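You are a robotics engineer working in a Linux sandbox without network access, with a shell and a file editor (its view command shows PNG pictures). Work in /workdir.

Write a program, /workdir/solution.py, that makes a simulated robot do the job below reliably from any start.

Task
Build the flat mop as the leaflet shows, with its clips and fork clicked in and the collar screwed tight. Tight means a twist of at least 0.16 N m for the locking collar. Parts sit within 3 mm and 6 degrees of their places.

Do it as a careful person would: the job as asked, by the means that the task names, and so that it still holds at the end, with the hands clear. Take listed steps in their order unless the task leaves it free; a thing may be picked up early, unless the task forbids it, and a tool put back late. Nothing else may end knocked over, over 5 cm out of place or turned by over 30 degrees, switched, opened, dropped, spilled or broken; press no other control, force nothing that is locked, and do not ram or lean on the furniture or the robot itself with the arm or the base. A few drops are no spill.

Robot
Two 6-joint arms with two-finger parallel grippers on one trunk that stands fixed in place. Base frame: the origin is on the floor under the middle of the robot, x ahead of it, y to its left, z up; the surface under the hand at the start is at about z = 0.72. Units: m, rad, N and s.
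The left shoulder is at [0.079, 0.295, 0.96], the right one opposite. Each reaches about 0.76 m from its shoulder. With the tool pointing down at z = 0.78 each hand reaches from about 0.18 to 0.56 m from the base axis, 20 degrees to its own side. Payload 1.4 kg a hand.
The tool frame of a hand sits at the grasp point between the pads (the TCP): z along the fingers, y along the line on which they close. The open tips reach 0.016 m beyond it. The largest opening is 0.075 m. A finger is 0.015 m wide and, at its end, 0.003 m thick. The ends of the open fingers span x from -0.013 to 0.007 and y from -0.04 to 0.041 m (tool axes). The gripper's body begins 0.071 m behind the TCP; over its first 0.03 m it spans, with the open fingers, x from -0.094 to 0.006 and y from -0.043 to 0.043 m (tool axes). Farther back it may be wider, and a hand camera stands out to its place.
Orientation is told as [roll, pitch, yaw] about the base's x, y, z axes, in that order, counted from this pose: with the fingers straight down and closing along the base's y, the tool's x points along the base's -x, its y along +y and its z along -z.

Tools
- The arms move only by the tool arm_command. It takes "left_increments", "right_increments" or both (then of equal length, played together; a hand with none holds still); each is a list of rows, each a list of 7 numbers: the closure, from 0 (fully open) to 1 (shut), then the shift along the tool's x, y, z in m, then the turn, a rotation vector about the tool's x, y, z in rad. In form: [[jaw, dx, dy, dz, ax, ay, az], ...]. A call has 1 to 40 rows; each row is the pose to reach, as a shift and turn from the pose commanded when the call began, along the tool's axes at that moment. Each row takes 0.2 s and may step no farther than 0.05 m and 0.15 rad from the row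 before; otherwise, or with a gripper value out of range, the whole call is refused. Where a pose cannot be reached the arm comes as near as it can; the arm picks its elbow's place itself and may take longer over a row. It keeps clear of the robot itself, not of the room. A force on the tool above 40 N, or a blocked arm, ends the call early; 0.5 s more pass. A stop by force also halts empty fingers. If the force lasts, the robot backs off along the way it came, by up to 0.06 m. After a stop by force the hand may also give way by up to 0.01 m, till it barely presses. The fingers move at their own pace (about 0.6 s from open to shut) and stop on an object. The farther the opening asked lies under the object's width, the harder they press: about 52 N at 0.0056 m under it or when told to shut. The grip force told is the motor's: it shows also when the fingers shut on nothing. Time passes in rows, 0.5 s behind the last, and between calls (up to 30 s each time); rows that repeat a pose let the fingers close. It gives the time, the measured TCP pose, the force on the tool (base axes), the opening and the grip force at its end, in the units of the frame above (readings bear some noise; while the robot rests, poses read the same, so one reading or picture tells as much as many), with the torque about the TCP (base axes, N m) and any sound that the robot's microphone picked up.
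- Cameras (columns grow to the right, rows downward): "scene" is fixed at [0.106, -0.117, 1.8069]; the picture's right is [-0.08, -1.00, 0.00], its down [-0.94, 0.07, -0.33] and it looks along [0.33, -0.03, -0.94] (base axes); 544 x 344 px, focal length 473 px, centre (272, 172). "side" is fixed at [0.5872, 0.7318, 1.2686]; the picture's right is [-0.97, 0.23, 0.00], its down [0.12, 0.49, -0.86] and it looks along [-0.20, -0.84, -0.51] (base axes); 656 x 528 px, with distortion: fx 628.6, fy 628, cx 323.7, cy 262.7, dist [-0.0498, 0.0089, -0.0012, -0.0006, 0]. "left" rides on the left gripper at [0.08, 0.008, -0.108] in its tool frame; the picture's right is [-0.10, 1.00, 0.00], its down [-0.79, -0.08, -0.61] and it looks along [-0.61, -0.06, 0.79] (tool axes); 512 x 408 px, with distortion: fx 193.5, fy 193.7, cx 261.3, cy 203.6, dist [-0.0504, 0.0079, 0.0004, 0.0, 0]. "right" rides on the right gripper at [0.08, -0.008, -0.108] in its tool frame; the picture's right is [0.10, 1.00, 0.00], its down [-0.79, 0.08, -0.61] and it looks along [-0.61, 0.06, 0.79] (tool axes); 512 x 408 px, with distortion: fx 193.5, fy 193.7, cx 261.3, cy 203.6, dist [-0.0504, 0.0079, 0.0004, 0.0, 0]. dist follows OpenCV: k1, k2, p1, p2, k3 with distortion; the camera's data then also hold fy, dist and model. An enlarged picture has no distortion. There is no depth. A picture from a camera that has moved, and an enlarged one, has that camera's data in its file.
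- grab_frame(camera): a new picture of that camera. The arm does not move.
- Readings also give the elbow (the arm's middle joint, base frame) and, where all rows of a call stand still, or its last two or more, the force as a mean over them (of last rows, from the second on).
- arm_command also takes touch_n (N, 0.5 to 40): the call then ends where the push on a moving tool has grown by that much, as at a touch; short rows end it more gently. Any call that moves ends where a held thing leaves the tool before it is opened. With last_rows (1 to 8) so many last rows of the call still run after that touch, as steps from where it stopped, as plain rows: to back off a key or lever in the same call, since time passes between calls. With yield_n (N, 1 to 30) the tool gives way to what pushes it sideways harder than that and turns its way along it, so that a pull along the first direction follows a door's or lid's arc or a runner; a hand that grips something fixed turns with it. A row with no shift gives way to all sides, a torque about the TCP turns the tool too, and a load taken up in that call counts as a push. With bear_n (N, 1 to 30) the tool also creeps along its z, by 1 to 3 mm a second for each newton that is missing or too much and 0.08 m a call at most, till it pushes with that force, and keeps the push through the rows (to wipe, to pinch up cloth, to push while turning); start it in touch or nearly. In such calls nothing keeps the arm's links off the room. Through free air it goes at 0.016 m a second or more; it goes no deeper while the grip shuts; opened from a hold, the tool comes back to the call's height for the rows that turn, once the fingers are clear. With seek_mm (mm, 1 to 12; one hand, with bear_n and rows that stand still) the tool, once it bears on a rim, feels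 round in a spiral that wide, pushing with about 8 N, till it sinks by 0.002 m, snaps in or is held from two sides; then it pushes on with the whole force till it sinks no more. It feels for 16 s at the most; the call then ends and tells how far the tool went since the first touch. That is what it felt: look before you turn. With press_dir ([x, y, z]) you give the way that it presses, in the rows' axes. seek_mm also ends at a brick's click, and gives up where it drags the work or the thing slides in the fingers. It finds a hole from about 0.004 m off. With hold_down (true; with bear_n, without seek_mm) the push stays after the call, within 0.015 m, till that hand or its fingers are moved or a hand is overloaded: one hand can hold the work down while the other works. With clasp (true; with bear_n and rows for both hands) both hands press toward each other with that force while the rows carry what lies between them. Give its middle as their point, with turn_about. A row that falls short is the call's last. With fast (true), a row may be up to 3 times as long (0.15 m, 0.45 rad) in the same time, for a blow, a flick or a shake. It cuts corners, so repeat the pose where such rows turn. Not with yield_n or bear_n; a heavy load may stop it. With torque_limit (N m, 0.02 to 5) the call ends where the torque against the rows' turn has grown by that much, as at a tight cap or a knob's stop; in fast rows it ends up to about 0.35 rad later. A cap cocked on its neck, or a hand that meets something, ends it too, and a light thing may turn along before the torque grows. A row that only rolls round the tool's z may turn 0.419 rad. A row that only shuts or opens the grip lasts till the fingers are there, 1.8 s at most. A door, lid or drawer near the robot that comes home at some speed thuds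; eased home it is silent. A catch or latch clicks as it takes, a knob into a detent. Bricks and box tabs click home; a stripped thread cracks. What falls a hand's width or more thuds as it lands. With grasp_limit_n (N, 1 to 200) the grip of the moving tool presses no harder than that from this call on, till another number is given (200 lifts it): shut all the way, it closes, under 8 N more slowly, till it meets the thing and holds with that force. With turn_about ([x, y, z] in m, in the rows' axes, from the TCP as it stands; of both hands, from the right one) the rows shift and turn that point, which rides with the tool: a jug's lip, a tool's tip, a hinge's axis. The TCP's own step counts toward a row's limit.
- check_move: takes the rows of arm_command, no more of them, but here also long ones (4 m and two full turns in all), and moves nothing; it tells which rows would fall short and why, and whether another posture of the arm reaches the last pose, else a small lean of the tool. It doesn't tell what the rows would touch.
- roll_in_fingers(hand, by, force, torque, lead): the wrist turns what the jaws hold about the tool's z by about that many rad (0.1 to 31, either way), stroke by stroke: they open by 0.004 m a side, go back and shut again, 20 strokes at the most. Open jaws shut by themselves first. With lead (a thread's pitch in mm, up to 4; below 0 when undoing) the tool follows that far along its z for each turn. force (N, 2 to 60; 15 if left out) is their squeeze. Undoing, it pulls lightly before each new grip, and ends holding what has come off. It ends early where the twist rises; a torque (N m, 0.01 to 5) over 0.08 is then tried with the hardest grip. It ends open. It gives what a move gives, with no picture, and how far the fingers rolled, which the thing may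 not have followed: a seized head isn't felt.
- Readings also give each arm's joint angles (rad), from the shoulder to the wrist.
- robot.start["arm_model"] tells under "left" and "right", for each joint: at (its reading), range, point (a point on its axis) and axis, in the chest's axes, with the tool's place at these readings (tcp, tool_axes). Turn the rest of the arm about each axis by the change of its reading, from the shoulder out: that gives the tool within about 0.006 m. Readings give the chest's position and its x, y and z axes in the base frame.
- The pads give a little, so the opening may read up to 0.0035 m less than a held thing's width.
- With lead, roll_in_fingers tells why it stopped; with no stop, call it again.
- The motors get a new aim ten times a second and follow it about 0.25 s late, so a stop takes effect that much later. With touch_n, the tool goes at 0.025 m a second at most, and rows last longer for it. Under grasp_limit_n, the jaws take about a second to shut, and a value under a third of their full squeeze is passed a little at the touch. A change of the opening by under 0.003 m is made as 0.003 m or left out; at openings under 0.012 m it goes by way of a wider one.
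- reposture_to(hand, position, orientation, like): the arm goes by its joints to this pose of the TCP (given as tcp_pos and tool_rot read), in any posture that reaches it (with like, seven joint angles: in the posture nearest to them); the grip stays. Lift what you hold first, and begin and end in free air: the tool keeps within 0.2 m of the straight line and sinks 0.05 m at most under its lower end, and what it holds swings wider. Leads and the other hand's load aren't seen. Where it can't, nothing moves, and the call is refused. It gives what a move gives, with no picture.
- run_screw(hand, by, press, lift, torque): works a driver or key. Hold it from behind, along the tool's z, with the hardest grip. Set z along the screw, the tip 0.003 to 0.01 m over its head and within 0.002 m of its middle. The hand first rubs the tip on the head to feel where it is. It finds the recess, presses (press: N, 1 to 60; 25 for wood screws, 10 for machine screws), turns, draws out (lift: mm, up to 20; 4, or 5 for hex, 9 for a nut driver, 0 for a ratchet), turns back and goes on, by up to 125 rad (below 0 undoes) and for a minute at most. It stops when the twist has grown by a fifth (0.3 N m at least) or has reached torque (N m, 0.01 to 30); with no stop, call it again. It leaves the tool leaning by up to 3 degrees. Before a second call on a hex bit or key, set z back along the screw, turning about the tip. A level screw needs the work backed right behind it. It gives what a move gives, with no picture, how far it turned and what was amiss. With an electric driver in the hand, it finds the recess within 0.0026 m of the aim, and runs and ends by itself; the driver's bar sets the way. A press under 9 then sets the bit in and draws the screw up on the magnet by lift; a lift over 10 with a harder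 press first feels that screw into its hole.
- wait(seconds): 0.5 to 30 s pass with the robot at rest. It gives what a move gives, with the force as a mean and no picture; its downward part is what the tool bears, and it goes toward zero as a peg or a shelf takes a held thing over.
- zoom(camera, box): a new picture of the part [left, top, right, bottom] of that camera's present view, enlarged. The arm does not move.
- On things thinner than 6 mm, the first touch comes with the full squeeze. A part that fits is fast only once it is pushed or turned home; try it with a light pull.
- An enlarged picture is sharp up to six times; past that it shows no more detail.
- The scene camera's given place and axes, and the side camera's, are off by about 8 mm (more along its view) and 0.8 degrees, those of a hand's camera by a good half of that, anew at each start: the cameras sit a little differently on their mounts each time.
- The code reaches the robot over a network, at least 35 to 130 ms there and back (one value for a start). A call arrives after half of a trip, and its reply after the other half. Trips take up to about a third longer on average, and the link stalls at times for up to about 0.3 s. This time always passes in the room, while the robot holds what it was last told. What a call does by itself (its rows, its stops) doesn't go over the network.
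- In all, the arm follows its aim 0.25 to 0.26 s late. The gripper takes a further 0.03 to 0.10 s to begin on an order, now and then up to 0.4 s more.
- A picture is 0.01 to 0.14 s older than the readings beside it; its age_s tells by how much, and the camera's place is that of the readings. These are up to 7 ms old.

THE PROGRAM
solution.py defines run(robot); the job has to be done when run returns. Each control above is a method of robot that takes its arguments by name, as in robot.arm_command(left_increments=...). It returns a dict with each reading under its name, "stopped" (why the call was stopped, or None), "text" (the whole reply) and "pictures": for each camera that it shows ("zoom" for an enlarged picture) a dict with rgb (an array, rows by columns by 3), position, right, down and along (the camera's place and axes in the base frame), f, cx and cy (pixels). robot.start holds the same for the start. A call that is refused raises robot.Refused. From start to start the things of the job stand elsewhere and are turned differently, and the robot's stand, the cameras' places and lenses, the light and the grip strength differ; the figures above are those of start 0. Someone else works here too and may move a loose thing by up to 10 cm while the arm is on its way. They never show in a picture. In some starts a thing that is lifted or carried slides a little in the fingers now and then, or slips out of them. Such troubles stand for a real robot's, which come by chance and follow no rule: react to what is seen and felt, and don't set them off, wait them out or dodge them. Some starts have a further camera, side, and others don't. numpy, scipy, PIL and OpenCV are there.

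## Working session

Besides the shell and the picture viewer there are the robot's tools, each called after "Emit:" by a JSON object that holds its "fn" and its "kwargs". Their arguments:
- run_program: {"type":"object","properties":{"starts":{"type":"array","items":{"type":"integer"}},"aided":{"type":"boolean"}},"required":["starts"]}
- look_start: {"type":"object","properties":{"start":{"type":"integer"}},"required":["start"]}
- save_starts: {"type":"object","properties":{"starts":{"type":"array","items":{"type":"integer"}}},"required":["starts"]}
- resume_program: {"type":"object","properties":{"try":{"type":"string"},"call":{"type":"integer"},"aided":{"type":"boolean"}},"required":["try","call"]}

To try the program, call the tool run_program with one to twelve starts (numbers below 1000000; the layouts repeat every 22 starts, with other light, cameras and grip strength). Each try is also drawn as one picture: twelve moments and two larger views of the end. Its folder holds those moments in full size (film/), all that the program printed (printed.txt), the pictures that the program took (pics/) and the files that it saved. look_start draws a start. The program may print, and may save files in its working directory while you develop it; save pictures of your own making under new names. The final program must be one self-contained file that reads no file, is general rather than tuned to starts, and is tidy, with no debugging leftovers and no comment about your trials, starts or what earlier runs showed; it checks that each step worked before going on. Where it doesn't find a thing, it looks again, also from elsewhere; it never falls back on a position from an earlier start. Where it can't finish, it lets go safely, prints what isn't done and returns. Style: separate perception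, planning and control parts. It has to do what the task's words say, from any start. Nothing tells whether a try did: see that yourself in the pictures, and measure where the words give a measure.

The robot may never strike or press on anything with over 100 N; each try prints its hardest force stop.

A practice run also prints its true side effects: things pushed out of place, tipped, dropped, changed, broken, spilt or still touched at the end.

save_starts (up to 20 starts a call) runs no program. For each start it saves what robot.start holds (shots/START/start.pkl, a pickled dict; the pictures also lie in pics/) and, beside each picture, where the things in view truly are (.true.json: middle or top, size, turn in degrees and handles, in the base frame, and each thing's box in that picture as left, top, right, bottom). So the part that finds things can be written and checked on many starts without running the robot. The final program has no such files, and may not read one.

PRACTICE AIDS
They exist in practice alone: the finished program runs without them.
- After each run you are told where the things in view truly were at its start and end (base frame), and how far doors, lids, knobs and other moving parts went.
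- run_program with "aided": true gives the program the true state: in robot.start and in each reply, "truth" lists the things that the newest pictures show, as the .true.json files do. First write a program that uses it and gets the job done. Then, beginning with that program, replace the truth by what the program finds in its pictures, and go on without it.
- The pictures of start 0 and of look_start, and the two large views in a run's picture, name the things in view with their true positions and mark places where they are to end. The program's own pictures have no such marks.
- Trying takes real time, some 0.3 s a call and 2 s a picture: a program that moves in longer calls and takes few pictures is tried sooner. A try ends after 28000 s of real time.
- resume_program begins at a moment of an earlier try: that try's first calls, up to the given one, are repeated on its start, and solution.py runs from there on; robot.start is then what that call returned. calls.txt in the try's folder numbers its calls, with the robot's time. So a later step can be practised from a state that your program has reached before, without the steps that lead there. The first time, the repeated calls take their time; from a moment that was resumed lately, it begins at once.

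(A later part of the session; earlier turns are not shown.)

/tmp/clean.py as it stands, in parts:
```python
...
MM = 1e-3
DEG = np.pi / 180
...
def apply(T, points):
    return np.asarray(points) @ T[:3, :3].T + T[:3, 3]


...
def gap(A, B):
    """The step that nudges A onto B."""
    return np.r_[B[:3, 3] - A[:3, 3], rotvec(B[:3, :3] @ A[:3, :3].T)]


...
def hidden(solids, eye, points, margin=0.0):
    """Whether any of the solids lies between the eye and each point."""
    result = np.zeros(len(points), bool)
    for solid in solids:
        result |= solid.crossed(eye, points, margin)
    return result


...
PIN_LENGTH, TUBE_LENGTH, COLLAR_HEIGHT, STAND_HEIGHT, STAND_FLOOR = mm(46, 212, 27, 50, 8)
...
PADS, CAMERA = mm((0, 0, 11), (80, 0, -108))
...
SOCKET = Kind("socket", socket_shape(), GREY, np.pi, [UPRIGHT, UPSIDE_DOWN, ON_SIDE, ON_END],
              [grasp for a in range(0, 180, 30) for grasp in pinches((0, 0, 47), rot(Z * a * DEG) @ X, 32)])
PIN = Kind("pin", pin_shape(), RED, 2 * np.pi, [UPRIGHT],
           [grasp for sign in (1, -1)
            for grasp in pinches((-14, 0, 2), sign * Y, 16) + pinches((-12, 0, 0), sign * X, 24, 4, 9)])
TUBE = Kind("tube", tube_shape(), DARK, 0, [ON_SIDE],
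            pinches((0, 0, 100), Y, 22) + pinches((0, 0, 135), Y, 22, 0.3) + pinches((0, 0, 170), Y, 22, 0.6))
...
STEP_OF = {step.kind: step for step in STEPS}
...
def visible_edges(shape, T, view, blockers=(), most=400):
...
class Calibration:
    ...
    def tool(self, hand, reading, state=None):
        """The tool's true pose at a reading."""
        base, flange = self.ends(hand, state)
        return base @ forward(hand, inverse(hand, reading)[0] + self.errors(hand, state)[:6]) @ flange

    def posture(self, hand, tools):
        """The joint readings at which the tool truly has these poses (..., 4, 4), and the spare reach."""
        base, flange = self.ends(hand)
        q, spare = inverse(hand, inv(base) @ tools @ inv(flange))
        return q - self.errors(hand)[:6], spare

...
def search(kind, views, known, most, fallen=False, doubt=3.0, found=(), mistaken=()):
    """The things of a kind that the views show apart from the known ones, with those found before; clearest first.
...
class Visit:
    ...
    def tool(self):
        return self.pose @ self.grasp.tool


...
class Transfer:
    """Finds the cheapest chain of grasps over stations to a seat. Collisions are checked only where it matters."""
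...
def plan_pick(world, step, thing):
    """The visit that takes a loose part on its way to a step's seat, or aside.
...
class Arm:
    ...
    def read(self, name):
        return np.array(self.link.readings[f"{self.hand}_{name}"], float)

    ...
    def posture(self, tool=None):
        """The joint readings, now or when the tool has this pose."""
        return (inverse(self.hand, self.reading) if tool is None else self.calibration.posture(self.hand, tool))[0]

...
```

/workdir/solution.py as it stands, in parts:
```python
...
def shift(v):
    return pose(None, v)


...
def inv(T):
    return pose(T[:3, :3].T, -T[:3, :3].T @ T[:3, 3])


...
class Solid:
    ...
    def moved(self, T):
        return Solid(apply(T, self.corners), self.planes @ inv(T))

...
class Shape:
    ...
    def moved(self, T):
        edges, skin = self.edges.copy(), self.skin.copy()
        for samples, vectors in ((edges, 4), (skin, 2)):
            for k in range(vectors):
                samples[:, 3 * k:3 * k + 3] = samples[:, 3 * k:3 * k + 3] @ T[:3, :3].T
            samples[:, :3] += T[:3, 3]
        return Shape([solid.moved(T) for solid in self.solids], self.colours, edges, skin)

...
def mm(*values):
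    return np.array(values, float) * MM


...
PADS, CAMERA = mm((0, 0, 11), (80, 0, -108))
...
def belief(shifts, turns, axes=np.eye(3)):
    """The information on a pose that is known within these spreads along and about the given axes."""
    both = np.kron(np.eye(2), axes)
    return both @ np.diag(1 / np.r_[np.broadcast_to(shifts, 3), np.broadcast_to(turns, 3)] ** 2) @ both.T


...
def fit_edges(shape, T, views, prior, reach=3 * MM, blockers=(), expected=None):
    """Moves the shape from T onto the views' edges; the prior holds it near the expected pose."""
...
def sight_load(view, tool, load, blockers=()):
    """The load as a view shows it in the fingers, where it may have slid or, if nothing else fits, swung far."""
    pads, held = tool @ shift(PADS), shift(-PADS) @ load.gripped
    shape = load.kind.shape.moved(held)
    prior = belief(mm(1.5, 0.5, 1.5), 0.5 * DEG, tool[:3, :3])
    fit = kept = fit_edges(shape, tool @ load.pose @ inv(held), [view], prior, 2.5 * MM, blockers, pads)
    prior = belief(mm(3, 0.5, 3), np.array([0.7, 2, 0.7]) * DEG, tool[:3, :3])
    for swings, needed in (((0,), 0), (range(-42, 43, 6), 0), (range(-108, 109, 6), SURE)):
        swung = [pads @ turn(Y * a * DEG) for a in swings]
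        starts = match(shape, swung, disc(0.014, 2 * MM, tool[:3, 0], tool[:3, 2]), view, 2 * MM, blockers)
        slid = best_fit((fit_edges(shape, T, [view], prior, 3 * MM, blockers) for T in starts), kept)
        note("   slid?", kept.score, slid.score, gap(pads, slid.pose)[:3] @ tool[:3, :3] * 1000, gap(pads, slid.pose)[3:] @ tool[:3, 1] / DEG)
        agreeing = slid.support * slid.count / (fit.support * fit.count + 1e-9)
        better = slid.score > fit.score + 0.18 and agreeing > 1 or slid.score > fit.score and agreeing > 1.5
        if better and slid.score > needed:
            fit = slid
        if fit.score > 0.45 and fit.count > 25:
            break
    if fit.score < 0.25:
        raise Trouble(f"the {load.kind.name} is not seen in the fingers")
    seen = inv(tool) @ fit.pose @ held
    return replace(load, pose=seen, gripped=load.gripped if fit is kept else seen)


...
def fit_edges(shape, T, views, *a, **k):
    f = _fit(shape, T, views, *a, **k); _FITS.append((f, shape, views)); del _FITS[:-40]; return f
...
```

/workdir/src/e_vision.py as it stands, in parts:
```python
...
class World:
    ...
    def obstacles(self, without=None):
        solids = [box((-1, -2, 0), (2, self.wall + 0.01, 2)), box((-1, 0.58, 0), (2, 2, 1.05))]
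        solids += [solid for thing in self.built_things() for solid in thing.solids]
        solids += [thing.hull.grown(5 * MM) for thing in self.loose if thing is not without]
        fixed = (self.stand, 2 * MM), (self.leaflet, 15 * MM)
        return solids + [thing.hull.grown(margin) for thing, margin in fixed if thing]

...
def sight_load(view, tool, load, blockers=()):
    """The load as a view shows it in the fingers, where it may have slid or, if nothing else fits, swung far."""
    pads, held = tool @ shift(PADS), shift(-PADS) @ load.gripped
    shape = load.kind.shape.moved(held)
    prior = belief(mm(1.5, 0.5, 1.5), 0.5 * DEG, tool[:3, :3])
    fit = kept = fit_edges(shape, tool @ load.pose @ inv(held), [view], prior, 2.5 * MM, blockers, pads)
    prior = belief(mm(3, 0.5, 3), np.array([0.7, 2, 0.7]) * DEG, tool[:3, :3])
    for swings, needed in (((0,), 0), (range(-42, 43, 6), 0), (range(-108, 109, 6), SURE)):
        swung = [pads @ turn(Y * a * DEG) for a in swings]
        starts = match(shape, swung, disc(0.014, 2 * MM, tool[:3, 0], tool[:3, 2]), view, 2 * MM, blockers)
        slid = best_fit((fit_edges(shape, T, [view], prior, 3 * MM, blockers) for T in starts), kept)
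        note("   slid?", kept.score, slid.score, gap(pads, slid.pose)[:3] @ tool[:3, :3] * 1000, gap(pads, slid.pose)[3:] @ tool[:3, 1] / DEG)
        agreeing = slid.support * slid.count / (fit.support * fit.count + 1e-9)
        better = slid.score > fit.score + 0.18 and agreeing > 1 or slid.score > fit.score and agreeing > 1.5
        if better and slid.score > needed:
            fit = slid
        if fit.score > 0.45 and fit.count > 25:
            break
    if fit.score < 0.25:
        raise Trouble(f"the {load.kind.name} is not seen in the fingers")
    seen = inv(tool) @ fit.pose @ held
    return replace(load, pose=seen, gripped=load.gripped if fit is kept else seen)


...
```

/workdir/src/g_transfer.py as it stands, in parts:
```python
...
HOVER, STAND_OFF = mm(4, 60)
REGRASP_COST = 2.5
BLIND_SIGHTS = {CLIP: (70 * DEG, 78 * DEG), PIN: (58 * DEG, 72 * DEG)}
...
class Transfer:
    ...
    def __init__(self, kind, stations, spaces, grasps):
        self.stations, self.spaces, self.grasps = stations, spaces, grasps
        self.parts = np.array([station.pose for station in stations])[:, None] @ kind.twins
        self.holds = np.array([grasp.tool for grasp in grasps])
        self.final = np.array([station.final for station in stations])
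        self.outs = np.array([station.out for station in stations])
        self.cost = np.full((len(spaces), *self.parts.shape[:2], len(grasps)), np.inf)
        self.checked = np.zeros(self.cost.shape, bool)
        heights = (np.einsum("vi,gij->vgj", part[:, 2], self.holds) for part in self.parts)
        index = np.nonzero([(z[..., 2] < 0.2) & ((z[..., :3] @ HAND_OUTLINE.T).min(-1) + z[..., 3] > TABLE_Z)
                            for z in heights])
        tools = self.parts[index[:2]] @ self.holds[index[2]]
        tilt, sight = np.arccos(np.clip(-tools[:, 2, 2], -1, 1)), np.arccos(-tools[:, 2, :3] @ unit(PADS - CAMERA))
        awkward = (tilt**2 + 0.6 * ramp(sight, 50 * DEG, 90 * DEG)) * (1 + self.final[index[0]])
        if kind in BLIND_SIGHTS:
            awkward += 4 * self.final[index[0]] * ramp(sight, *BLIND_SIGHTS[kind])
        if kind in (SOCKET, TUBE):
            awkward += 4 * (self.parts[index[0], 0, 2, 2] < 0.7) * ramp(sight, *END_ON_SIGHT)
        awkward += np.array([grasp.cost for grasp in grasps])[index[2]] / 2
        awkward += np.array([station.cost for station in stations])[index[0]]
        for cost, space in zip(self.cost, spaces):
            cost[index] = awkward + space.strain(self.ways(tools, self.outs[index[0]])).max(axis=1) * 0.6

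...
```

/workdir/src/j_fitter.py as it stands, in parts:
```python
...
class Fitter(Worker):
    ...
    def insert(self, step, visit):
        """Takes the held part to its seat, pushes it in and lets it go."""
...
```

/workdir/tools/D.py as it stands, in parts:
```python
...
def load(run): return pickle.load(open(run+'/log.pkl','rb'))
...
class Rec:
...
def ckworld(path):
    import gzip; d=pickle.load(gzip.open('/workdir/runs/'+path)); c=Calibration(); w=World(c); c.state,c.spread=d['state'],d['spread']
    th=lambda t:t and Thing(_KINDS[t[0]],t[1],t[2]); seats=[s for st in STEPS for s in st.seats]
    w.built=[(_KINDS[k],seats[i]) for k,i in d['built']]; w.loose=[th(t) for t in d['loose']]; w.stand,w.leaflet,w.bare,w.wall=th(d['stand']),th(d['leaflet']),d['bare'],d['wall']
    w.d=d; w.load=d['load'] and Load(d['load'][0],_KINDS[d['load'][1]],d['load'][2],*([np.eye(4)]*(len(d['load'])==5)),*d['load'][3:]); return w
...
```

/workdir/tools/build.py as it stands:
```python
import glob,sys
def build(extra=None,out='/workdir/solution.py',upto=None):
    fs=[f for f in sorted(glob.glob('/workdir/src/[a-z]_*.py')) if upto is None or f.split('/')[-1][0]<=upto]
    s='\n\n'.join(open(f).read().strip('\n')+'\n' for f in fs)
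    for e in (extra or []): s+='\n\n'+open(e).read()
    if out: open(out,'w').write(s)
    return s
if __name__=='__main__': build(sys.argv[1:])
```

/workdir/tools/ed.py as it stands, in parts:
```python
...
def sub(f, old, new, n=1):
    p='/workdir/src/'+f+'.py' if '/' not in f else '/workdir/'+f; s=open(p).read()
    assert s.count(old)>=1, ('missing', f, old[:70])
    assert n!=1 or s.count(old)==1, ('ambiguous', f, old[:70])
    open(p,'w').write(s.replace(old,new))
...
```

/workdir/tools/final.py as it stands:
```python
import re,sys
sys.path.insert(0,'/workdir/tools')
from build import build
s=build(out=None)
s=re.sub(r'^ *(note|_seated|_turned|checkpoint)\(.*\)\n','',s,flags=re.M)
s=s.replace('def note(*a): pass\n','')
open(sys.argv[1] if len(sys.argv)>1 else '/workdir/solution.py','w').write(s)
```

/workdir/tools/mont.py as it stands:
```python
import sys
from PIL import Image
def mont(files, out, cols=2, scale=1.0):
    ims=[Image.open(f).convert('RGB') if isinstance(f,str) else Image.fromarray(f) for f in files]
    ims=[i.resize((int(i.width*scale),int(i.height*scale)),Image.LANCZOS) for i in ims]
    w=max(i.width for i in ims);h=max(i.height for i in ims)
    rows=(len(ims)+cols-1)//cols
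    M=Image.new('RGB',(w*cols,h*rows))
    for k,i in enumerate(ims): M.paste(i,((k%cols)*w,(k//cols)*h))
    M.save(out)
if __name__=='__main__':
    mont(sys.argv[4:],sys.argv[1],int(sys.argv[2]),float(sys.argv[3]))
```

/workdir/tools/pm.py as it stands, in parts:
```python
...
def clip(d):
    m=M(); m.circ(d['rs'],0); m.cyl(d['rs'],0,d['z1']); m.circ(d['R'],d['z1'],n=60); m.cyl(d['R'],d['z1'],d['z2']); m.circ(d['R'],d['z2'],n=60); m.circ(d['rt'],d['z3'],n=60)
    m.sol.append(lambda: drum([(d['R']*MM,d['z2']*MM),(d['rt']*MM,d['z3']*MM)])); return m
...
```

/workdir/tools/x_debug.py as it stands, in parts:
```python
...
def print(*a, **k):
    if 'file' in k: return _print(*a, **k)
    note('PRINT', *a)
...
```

```bash
cd /workdir && sed -n 60,80p tools/D.py; cat tools/S.py; cat tools/ed.py; python - <<'E'
import sys; sys.path.insert(0,'tools')
from ed import *
sub('g_transfer','''        if kind in (SOCKET, TUBE):
            awkward += 4 *''','''        for s in np.flatnonzero(self.final & (kind is PIN)):
            shaft, eyes = apply(stations[s].pose, PIN_LENGTH / 2 * X), tools[index[0] == s, :3] @ np.r_[CAMERA, 1]
            awkward[index[0] == s] += HIDDEN_COST * hidden(spaces[0].solids, shaft + self.outs[s], eyes + self.outs[s])
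        if kind in (SOCKET, TUBE):
            awkward += 4 *''')
sub('g_transfer','REGRASP_COST = 2.5','REGRASP_COST, HIDDEN_COST = 2.5, 1.5')
sub('e_vision','''    """The load as a view shows it in the fingers, where it may have slid or, if nothing else fits, swung far."""
''','''    """The load as a view shows it in the fingers, where it may have slid or, if nothing else fits, swung far.

    One that other things hide is taken to sit as before.
    """
    shown, whole = (len(visible_edges(load.kind.shape, tool @ load.pose, view, among).points) for among in (blockers, ()))
    if shown < min(whole / 2, 35):
        return load
''')
E
```

```text
    th=lambda t:t and Thing(_KINDS[t[0]],t[1],t[2]); seats=[s for st in STEPS for s in st.seats]
    w.built=[(_KINDS[k],seats[i]) for k,i in d['built']]; w.loose=[th(t) for t in d['loose']]; w.stand,w.leaflet,w.bare,w.wall=th(d['stand']),th(d['leaflet']),d['bare'],d['wall']
    w.d=d; w.load=d['load'] and Load(d['load'][0],_KINDS[d['load'][1]],d['load'][2],*([np.eye(4)]*(len(d['load'])==5)),*d['load'][3:]); return w
_IDX={}
def nextview(r,k=1):
    """the k-th zoom after a record's view, from the same place"""
    run=os.path.dirname(os.path.dirname(r.file))
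    if run not in _IDX: _IDX[run]=[(f,json.load(open(f))) for f in sorted(glob.glob(run+'/pics/*_zoom.json'),key=lambda f:int(os.path.basename(f).split('_')[0]))]
    L=_IDX[run]; v=r.view
    for i,(f,j) in enumerate(L):
        if abs(j['f']-v.f)<0.2 and abs(j['cx']-.5-v.centre[0])<0.2 and abs(j['cy']-.5-v.centre[1])<0.2 and np.array_equal(cv2.imread(f[:-4]+'png')[...,::-1],v.rgb):
            f,j=L[i+k]; rgb=cv2.imread(f[:-4]+'png')[...,::-1].copy(); w=View(rgb,v.camera,j['f'],(j['cx']-.5,j['cy']-.5),v.table_chroma,v.blockers); w.rgb=rgb; return w
import sys; sys.path.insert(0,'/workdir/tools')
import glob as _g
for _f in sorted(_g.glob('/workdir/src/[a-z]_*.py')): exec(compile(open(_f).read(),_f,'exec'))
from mont import mont
import pickle,time,glob,json
np.set_printoptions(precision=3,suppress=True,linewidth=170)
import re
def sub(f, old, new, n=1):
    p='/workdir/src/'+f+'.py' if '/' not in f else '/workdir/'+f; s=open(p).read()
    assert s.count(old)>=1, ('missing', f, old[:70])
    assert n!=1 or s.count(old)==1, ('ambiguous', f, old[:70])
    open(p,'w').write(s.replace(old,new))
def define(f, name, new, indent=0):
    """replace a def/class (with its body) by new text"""
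    p='/workdir/src/'+f+'.py' if '/' not in f else '/workdir/'+f; L=open(p).read().split('\n'); pre=' '*indent
    idx=[i for i,l in enumerate(L) if re.match(pre+r'(def|class) '+name+r'\b',l)]
    assert len(idx)==1,(f,name,idx)
    i=idx[0]; j=i+1
    while j<len(L) and (not L[j].strip() or L[j].startswith(pre+' ')): j+=1
    while not L[j-1].strip(): j-=1
    if not new.strip():
        while j<len(L) and not L[j].strip(): j+=1
        L[i:j]=[]
    else:
        new=new.strip('\n')
        if indent and not new.startswith(' '): new='\n'.join(pre+l if l else l for l in new.split('\n'))
        L[i:j]=new.split('\n')
    open(p,'w').write('\n'.join(L))
```

```bash
cd /workdir && nproc && cat > /tmp/t1.py <<'E'
from D import *
import D, re, S
from multiprocessing import Pool
def one(d):
    L=open(d+'/log.txt').read()
    n=int(re.search(r'\[(\d+) \S+\] CHECKPOINT step 6',L).group(1))
    w=ckworld(os.path.basename(d)+'/ck_%03d.pkl'%n)
    pin=[t for t in w.loose if t.kind is PIN][0]
    out=[]
    for cost in (0,1.5,4):
        S.HIDDEN_COST=cost
        chain=[]
        inner=S.Transfer.solve
        def f(self,*a,**k):
            c=inner(self,*a,**k); chain[:]=c; return c
        S.Transfer.solve=f
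        try: plan_pick(w,STEP_OF[PIN],pin)
        except Trouble as t: out.append(str(t))
        S.Transfer.solve=inner
        if chain:
            v=chain[-1]
            hid=[hidden(w.obstacles(pin),apply(v.pose,x*MM*X)+v.station.out,apply(v.tool,CAMERA)[None]+v.station.out)[0] for x in (5,14,23,32,41)]
            out.append('%-26s'%(','.join(u.hand[0]+'%d'%(np.degrees(np.arccos(-u.tool[2,2].clip(-1,1)))*np.sign(-u.tool[2,0])) for u in chain)+' '+''.join('#' if h else '.' for h in hid)+' sp%.0f'%(1000*w.calibration.posture(v.hand,v.tool)[1])))
    return os.path.basename(d)+' '+' | '.join(out)
with Pool(4) as p:
    for r in p.imap(one,sorted(glob.glob('/workdir/runs/06[0-36]_*'))): print(r,flush=True)
E
tools/py /tmp/t1.py
```

```text
2
060_start45 r0,r0,l11,l11 ..### sp77   | r0,r0,l7,l7 ...## sp64     | r0,r0,l7,l7 ...## sp64    
060_start46 l1,l0,r0,r0 ..... sp112    | l1,l0,r0,r0 ..... sp112    | l1,l0,r0,r0 ..... sp112   
060_start47 r15,r15 ##### sp85         | r15,r15 ##### sp85         | r0,r0,l0,l0 ..... sp56    
060_start48 r-3,r-3 ..... sp77         | r-3,r-3 ..... sp77         | r-3,r-3 ..... sp77        
060_start49 r26,r26,r7,r7 ...## sp85   | r26,r26,r7,r7 ...## sp85   | r26,r26,r7,r7 ...## sp85  
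060_start50 r26,r26 ..... sp201        | r26,r26 ..... sp201        | r26,r26 ..... sp201       
060_start51 r0,r0,r15,r15 ##### sp76   | r0,r0,r15,r15 ##### sp76   | r0,r0,r15,r15 ##### sp76  
060_start52 r33,r33,r0,r0 ..... sp119  | r33,r33,r0,r0 ..... sp119  | r33,r33,r0,r0 ..... sp119 
061_start53 r11,r11 ..### sp193        | r11,r11 ..### sp193        | r-7,r-7,r0,r0 ..... sp160 
061_start54 r41,r41,r3,r3 ....# sp86   | r41,r41,r3,r3 ....# sp86   | r41,r41,r3,r3 ....# sp86  
061_start55 r26,r26 ..... sp179        | r26,r26 ..... sp179        | r26,r26 ..... sp179       
061_start56 r22,r22,l-18,l-18 ..... sp175 | r22,r22,l-18,l-18 ..... sp175 | r22,r22,l-18,l-18 ..... sp175
061_start57 r33,r33,r0,r0 ..... sp174  | r33,r33,r0,r0 ..... sp174  | r33,r33,r0,r0 ..... sp174 
061_start58 r26,r26 ..... sp191        | r26,r26 ..... sp191        | r26,r26 ..... sp191       
061_start59 r0,r0 ..... sp208          | r0,r0 ..... sp208          | r0,r0 ..... sp208         
061_start60 l40,l41,r0,r0 ..... sp69   | l40,l41,r0,r0 ..... sp69   | l40,l41,r0,r0 ..... sp69  
061_start61 l41,l41,l-3,l-3 ..... sp109 | l41,l41,l-3,l-3 ..... sp109 | l41,l41,l-3,l-3 ..... sp109
061_start62 l26,l26 ..... sp102        | l26,l26 ..... sp102        | l26,l26 ..... sp102       
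061_start63 r14,r15,r0,r0 ..... sp91   | r14,r15,r0,r0 ..... sp91   | r14,r15,r0,r0 ..... sp91  
062_start66 l0,l0,r0,r0 ..... sp104    | l0,l0,r0,r0 ..... sp104    | l0,l0,r0,r0 ..... sp104   
062_start67 r0,r0,r15,r15 ##### sp67   | r22,r22,l7,l7 ...## sp66   | r22,r22,l7,l7 ...## sp66  
062_start68 l0,l0,r0,r0 ..... sp110    | l0,l0,r0,r0 ..... sp110    | l0,l0,r0,r0 ..... sp110   
062_start69 r15,r15 ##### sp85         | r15,r15 ##### sp85         | r0,r0,l0,l0 ..... sp55    
062_start70 r-3,r-3 ..... sp77         | r-3,r-3 ..... sp77         | r-3,r-3 ..... sp77        
062_start71 r26,r26,r7,r7 ...## sp84   | r26,r26,r7,r7 ...## sp84   | r26,r26,r7,r7 ...## sp84  
062_start72 r26,r26 ..... sp203        | r26,r26 ..... sp203        | r26,r26 ..... sp203       
062_start73 r0,r0,r15,r15 ##### sp74   | r0,r0,r15,r15 ##### sp74   | r0,r0,r15,r15 ##### sp74  
062_start74 r33,r33,r0,r0 ..... sp119  | r33,r33,r0,r0 ..... sp119  | r33,r33,r0,r0 ..... sp119 
062_start75 r11,r11 ..### sp192        | r11,r11 ..### sp192        | r-11,r-11,r0,r0 ..... sp158
063_start76 r40,r41,r3,r3 ....# sp88   | r40,r41,r3,r3 ....# sp88   | r40,r41,r3,r3 ....# sp88  
063_start77 r25,r26 ..... sp178        | r25,r26 ..... sp178        | r25,r26 ..... sp178       
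063_start78 r22,r22,l-18,l-18 ..... sp174 | r22,r22,l-18,l-18 ..... sp174 | r22,r22,l-18,l-18 ..... sp174
063_start79 r37,r37,r0,r0 ..... sp175  | r37,r37,r0,r0 ..... sp175  | r37,r37,r0,r0 ..... sp175 
063_start80 r26,r26 ..... sp190        | r26,r26 ..... sp190        | r26,r26 ..... sp190       
063_start81 r0,r0 ..... sp210          | r0,r0 ..... sp210          | r0,r0 ..... sp210         
063_start82 l40,l41,r0,r0 ..... sp69   | l40,l41,r0,r0 ..... sp69   | l40,l41,r0,r0 ..... sp69  
063_start83 l37,l37,l-3,l-3 ..... sp108 | l37,l37,l-3,l-3 ..... sp108 | l37,l37,l-3,l-3 ..... sp108
063_start84 l25,l26 ..... sp102        | l25,l26 ..... sp102        | l25,l26 ..... sp102       
063_start85 r10,r11,r0,r0 ..... sp91   | r10,r11,r0,r0 ..... sp91   | r10,r11,r0,r0 ..... sp91  
066_start92 r-3,r-3 ..... sp78         | r-3,r-3 ..... sp78         | r-3,r-3 ..... sp78        
066_start95 r0,r0,r15,r15 ##### sp76   | r0,r0,r15,r15 ##### sp76   | r0,r0,r15,r15 ##### sp76  
```

```bash
cd /workdir && cp src_bak_064/g_transfer.py src/g_transfer.py && cat > /tmp/t2.py <<'E'
from D import *
from multiprocessing import Pool
def one(f):
    r=Rec(f)
    shown,whole=(len(visible_edges(r.kind.shape,r.tool@r.pose,r.view,a).points) for a in (r.blockers,()))
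    return f.split('runs/')[1],r.kind.name,shown,whole,(None if r.result is None else gap(r.pose,r.result)*np.r_[[1000]*3,[1/DEG]*3])
fs=sorted(glob.glob('/workdir/runs/06[0-36]_*/rec/*_load.pkl'))
print(len(fs))
with Pool(2) as p:
    for f,k,s,w,g in p.imap(one,fs,20):
        if s<45 or s<w/2: print(f,k,s,w,'SKIP' if s<min(w/2,35) else '',None if g is None else g.round(1),flush=True)
E
tools/py /tmp/t2.py | head -70
```

```text
1977
060_start46/rec/267_load.pkl fork 38 38  [-5.1  0.1 -3.7  0.1 -0.4 -0.1]
060_start46/rec/269_load.pkl fork 33 33  [-0.1 -0.1  0.1 -0.1 -0.   0.1]
060_start47/rec/344_load.pkl pin 53 109  [-0.2  0.   0.7 -0.2  0.  -0.5]
060_start47/rec/352_load.pkl pin 27 108 SKIP [ 0.8 -0.4 -0.7  0.2 -0.1  0.1]
060_start47/rec/360_load.pkl pin 28 110 SKIP [-0.1 -0.   0.   0.   0.   0. ]
060_start47/rec/365_load.pkl pin 43 109  [-0.6  0.1  0.5 -0.   0.1 -0. ]
060_start51/rec/324_load.pkl pin 50 112  [-0.1 -0.  -0.2  0.   0.2  0. ]
060_start51/rec/329_load.pkl pin 31 112 SKIP [ 0.4 -0.1 -0.2  0.  -0.2 -0. ]
061_start53/rec/318_load.pkl pin 46 105  [-0.1  0.   0.1  0.   0.   0.1]
061_start53/rec/326_load.pkl pin 41 106  [ 0.1  0.  -0.1 -0.1  0.   0. ]
061_start53/rec/332_load.pkl pin 36 105  [ 0.  0. -0.  0. -0.  0.]
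061_start54/rec/342_load.pkl pin 40 40  [-0.6  0.2 -0.8  0.1 -0.3  0.1]
061_start54/rec/344_load.pkl pin 38 38  [-0.1 -0.1  0.1 -0.1 -0.1 -0.1]
061_start55/rec/322_load.pkl fork 40 40  [-1.1 -0.4  0.2  0.1  0.  -0.3]
061_start55/rec/324_load.pkl fork 39 39  [ 1.4  0.4 -1.4  0.   0.   0.1]
062_start67/rec/352_load.pkl pin 42 109  [-0.9  0.2  0.8  0.1  0.4  0.3]
062_start67/rec/357_load.pkl pin 16 109 SKIP [-0.1 -0.  -0.7 -0.   3.1  0. ]
062_start67/rec/365_load.pkl pin 6 109 SKIP None
062_start68/rec/217_load.pkl fork 40 40  [-0.3 -0.2 -1.3  0.   0.1 -0.2]
062_start68/rec/219_load.pkl fork 39 39  [ 0.  0. -0. -0. -0.  0.]
062_start73/rec/372_load.pkl pin 54 114  [-0.3  0.   0.2  0.   0.2 -0.2]
062_start73/rec/378_load.pkl pin 30 112 SKIP [ 0.  0.  0. -0.  0.  0.]
062_start75/rec/273_load.pkl pin 46 106  [ 0.1 -0.1 -0.1  0.1 -0.   0.1]
063_start76/rec/384_load.pkl pin 39 39  [-1.4  0.2 -0.2 -0.4 -0.1 -0.3]
063_start76/rec/387_load.pkl pin 35 35  [ 0.1 -0.2 -0.3  0.2 -0.   0.2]
066_start95/rec/364_load.pkl pin 47 109  [-0.8  0.2  0.9 -0.1  0.4 -0.2]
066_start95/rec/372_load.pkl pin 6 106 SKIP [-1.4 -0.3 -6.5  0.1 18.   0.1]
066_start95/rec/413_load.pkl pin 52 108  [-0.4  0.1  0.6 -0.   0.  -0.4]
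066_start95/rec/421_load.pkl pin 8 107 SKIP [ 0.4 -0.2 -0.3 -0.1  0.  -0.1]
066_start95/rec/428_load.pkl pin 19 108 SKIP [ 0.4 -0.1 -0.3  0.1 -0.   0. ]
```

```bash
cd /workdir && python - <<'E'
import re
for d in ('065_start92','065_start95'):
    L=[l.split() for l in open(f'runs/{d}/calls.txt')]
    run=0
    for i,l in enumerate(L):
        if l[3]=='zoom': run+=1
        else:
            if run>=5: print(d,'zoom run ends at',l[0],l[1],run)
            run=0
E
grep -n "slid?" runs/066_start92/log.txt | awk '{ if ($5+0 > $4+0.15) print }' | head; grep -n "CHECKPOINT\|plan" runs/066_start92/log.txt | tail -14
```

```text
065_start92 zoom run ends at 23 23.6 8
065_start92 zoom run ends at 56 80.5 7
065_start92 zoom run ends at 501 853.8 7
065_start95 zoom run ends at 23 23.9 8
065_start95 zoom run ends at 55 77.9 7
065_start95 zoom run ends at 154 241.1 7
065_start95 zoom run ends at 405 692.0 7
065_start95 zoom run ends at 464 788.6 7
065_start95 zoom run ends at 484 815.5 7
461:[379 51s] plan r-3 at [ 0.32 -0.    0.77]  spare 78
462:[379 51s] CHECKPOINT holding
533:[426 57s] CHECKPOINT step 7
534:[426 57s] plan r-23,r-22 at [ 0.56 -0.39  0.84]  spare 41
547:[437 58s] plan r-22 at [ 0.32 -0.04  0.89]  spare 153
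548:[437 58s] CHECKPOINT holding
595:[469 59s] CHECKPOINT step 8
596:[469 63s] plan r18,r18,r-47,r-48 at [ 0.57 -0.3   0.74]  spare 46
611:[482 68s] plan r18,r-47,r-48 at [ 0.56 -0.39  0.79]  spare 41
619:[490 69s] plan r-48,r-48 at [ 0.56 -0.4   0.79]  spare 42
634:[504 69s] plan r-48 at [ 0.32 -0.05  0.82]  spare 189
635:[504 69s] CHECKPOINT holding
674:[532 71s] CHECKPOINT screw
1061:[949 81s] CHECKPOINT review
```

```bash
cd /workdir && sed -n 462,530p runs/065_start92/calls.txt | awk '{printf "%s:%s:%s ", $1,$2,substr($4,1,4)}' | fold -w 200; echo; python - <<'E'
import cv2,glob,numpy as np,os
fs=[f for f in sorted(glob.glob('runs/065_start92/pics/*_zoom.png')) if 470<=int(os.path.basename(f).split('_')[0])<=560]
print([os.path.basename(f)[:3] for f in fs])
fs=[f for f in fs if not 491<int(os.path.basename(f).split('_')[0])<503][:20]
ims=[]
for f in fs:
    im=cv2.resize(((cv2.imread(f)/255.)**.7*255).astype(np.uint8),(320,260)); cv2.putText(im,os.path.basename(f)[:3],(4,20),0,.7,(0,255,255),2); ims.append(im)
while len(ims)%5: ims.append(ims[0]*0)
cv2.imwrite('view/a.png',np.vstack([np.hstack(ims[i:i+5]) for i in range(0,len(ims),5)]))
E
```

```text
462:790.1:arm_ 463:790.1:zoom 464:799.3:arm_ 465:799.4:zoom 466:801.6:arm_ 467:804.2:arm_ 468:805.5:arm_ 469:806.5:arm_ 470:809.0:arm_ 471:809.1:zoom 472:811.2:arm_ 473:814.2:arm_ 474:816.4:arm_ 475:8
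16.4:zoom 476:818.7:arm_ 477:820.8:arm_ 478:822.8:arm_ 479:824.5:arm_ 480:825.9:arm_ 481:827.3:arm_ 482:829.1:arm_ 483:829.1:zoom 484:833.8:arm_ 485:836.0:arm_ 486:836.0:zoom 487:836.3:zoom 488:842.1:
arm_ 489:842.2:zoom 490:842.2:zoom 491:845.1:arm_ 492:845.2:zoom 493:847.9:arm_ 494:848.0:zoom 495:848.0:zoom 496:848.1:zoom 497:848.1:zoom 498:848.2:zoom 499:848.3:zoom 500:848.4:zoom 501:853.8:arm_ 
502:853.9:zoom 503:856.1:arm_ 504:858.5:arm_ 505:859.8:arm_ 506:860.8:arm_ 507:863.3:arm_ 508:863.4:zoom 509:869.8:arm_ 510:872.2:arm_ 511:874.4:arm_ 512:874.4:zoom 513:877.2:arm_ 514:879.2:arm_ 515:8
80.9:arm_ 516:882.3:arm_ 517:883.7:arm_ 518:885.5:arm_ 519:885.5:zoom 520:894.8:arm_ 521:894.8:zoom 522:897.1:arm_ 523:899.3:arm_ 524:901.6:arm_ 525:903.0:arm_ 526:903.9:arm_ 527:906.5:arm_ 528:906.5:
zoom 529:908.5:arm_ 530:911.5:arm_ 
['476', '477', '482', '492', '495', '501', '506', '514', '516', '522', '527', '535', '538', '539', '541', '542', '544', '546', '547', '548', '549', '550', '551', '552', '554']
```

View /workdir/view/a.png

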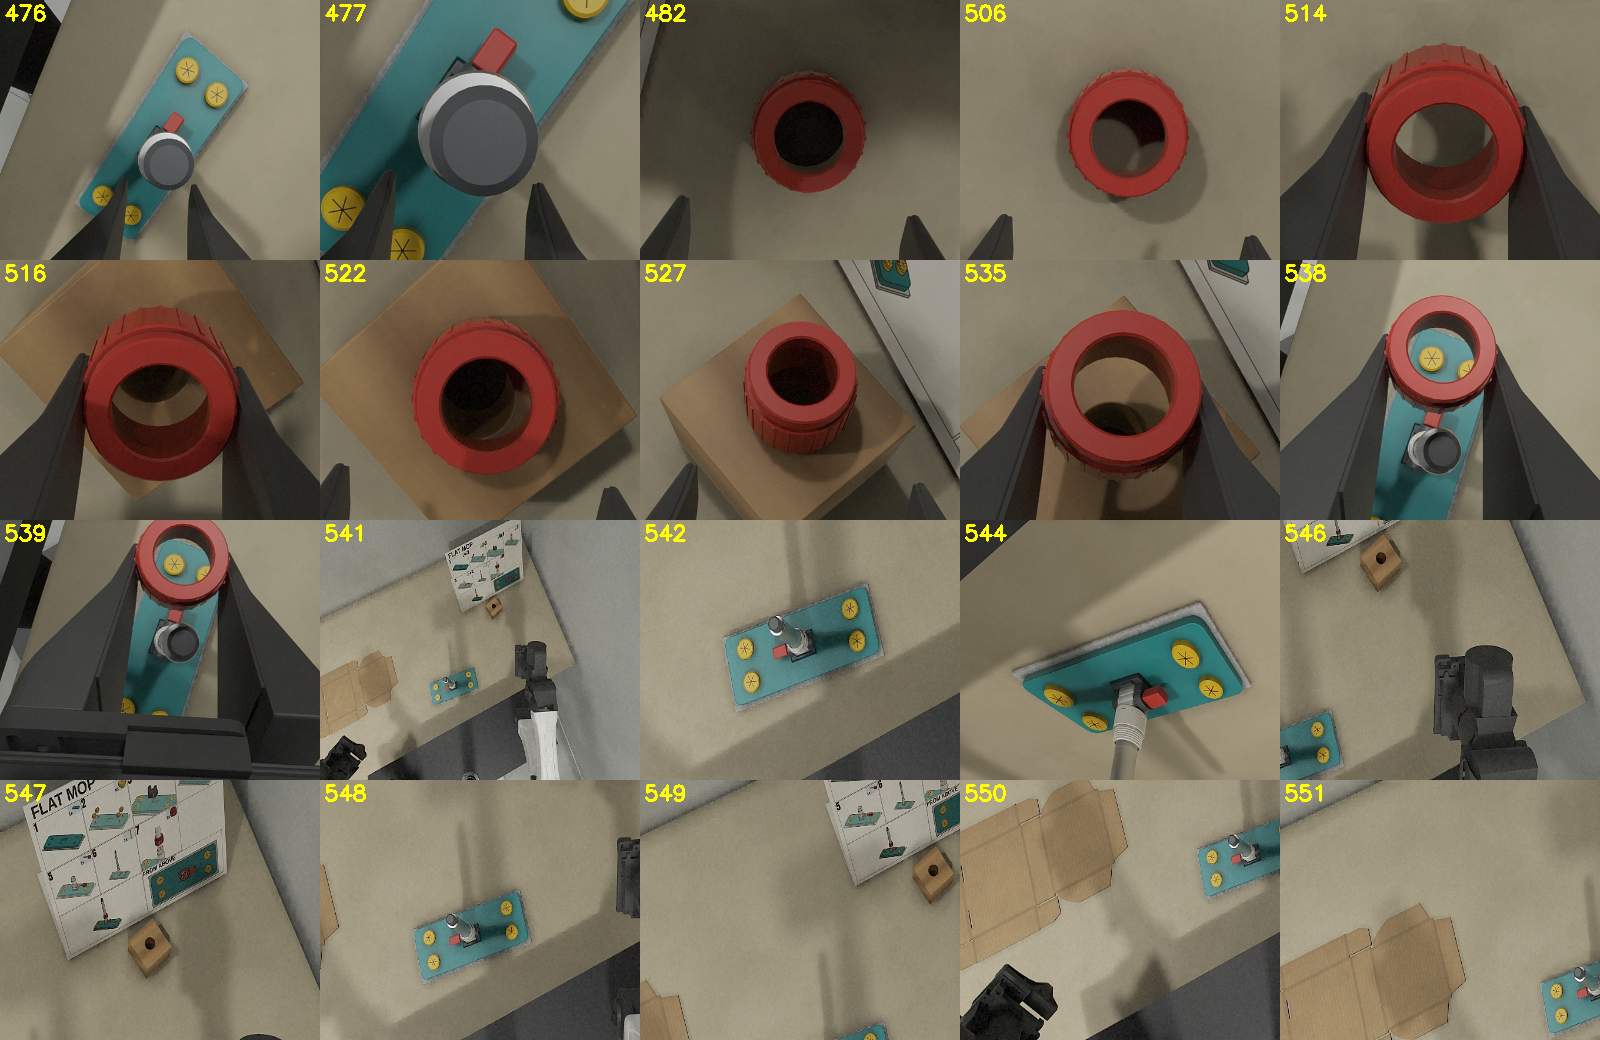

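```bash
cd /workdir && python - <<'E'
import sys; sys.path.insert(0,'tools')
from ed import *
sub('e_vision','''    shown, whole = (len(visible_edges(load.kind.shape, tool @ load.pose, view, among).points) for among in (blockers, ()))
    if shown < min(whole / 2, 35):
        return load
    pads, held = tool @ shift(PADS), shift(-PADS) @ load.gripped
    shape = load.kind.shape.moved(held)
    prior = belief(mm(1.5, 0.5, 1.5), 0.5 * DEG, tool[:3, :3])
    fit = kept = fit_edges(shape, tool @ load.pose @ inv(held), [view], prior, 2.5 * MM, blockers, pads)
''','''    pads, held = tool @ shift(PADS), shift(-PADS) @ load.gripped
    shape, last = load.kind.shape.moved(held), tool @ load.pose @ inv(held)
    shown, whole = (len(visible_edges(shape, last, view, solids).points) for solids in (blockers, ()))
    if shown < min(whole / 2, 35):
        return load
    prior = belief(mm(1.5, 0.5, 1.5), 0.5 * DEG, tool[:3, :3])
    fit = kept = fit_edges(shape, last, [view], prior, 2.5 * MM, blockers, pads)
''')
E
diff -r src src_bak_064 | grep -v pyc; python tools/final.py && python tools/lint.py solution.py
```

```text
diff -r src/e_vision.py src_bak_064/e_vision.py
193,196c193
<     """The load as a view shows it in the fingers, where it may have slid or, if nothing else fits, swung far.
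< 
<     One that other things hide is taken to sit as before.
<     """
---
>     """The load as a view shows it in the fingers, where it may have slid or, if nothing else fits, swung far."""
198,201c195
<     shape, last = load.kind.shape.moved(held), tool @ load.pose @ inv(held)
<     shown, whole = (len(visible_edges(shape, last, view, solids).points) for solids in (blockers, ()))
<     if shown < min(whole / 2, 35):
<         return load
---
>     shape = load.kind.shape.moved(held)
203c197
<     fit = kept = fit_edges(shape, last, [view], prior, 2.5 * MM, blockers, pads)
---
>     fit = kept = fit_edges(shape, tool @ load.pose @ inv(held), [view], prior, 2.5 * MM, blockers, pads)
unused top run
2851 lines; over 120: 0 over 125: 0 max 120
```

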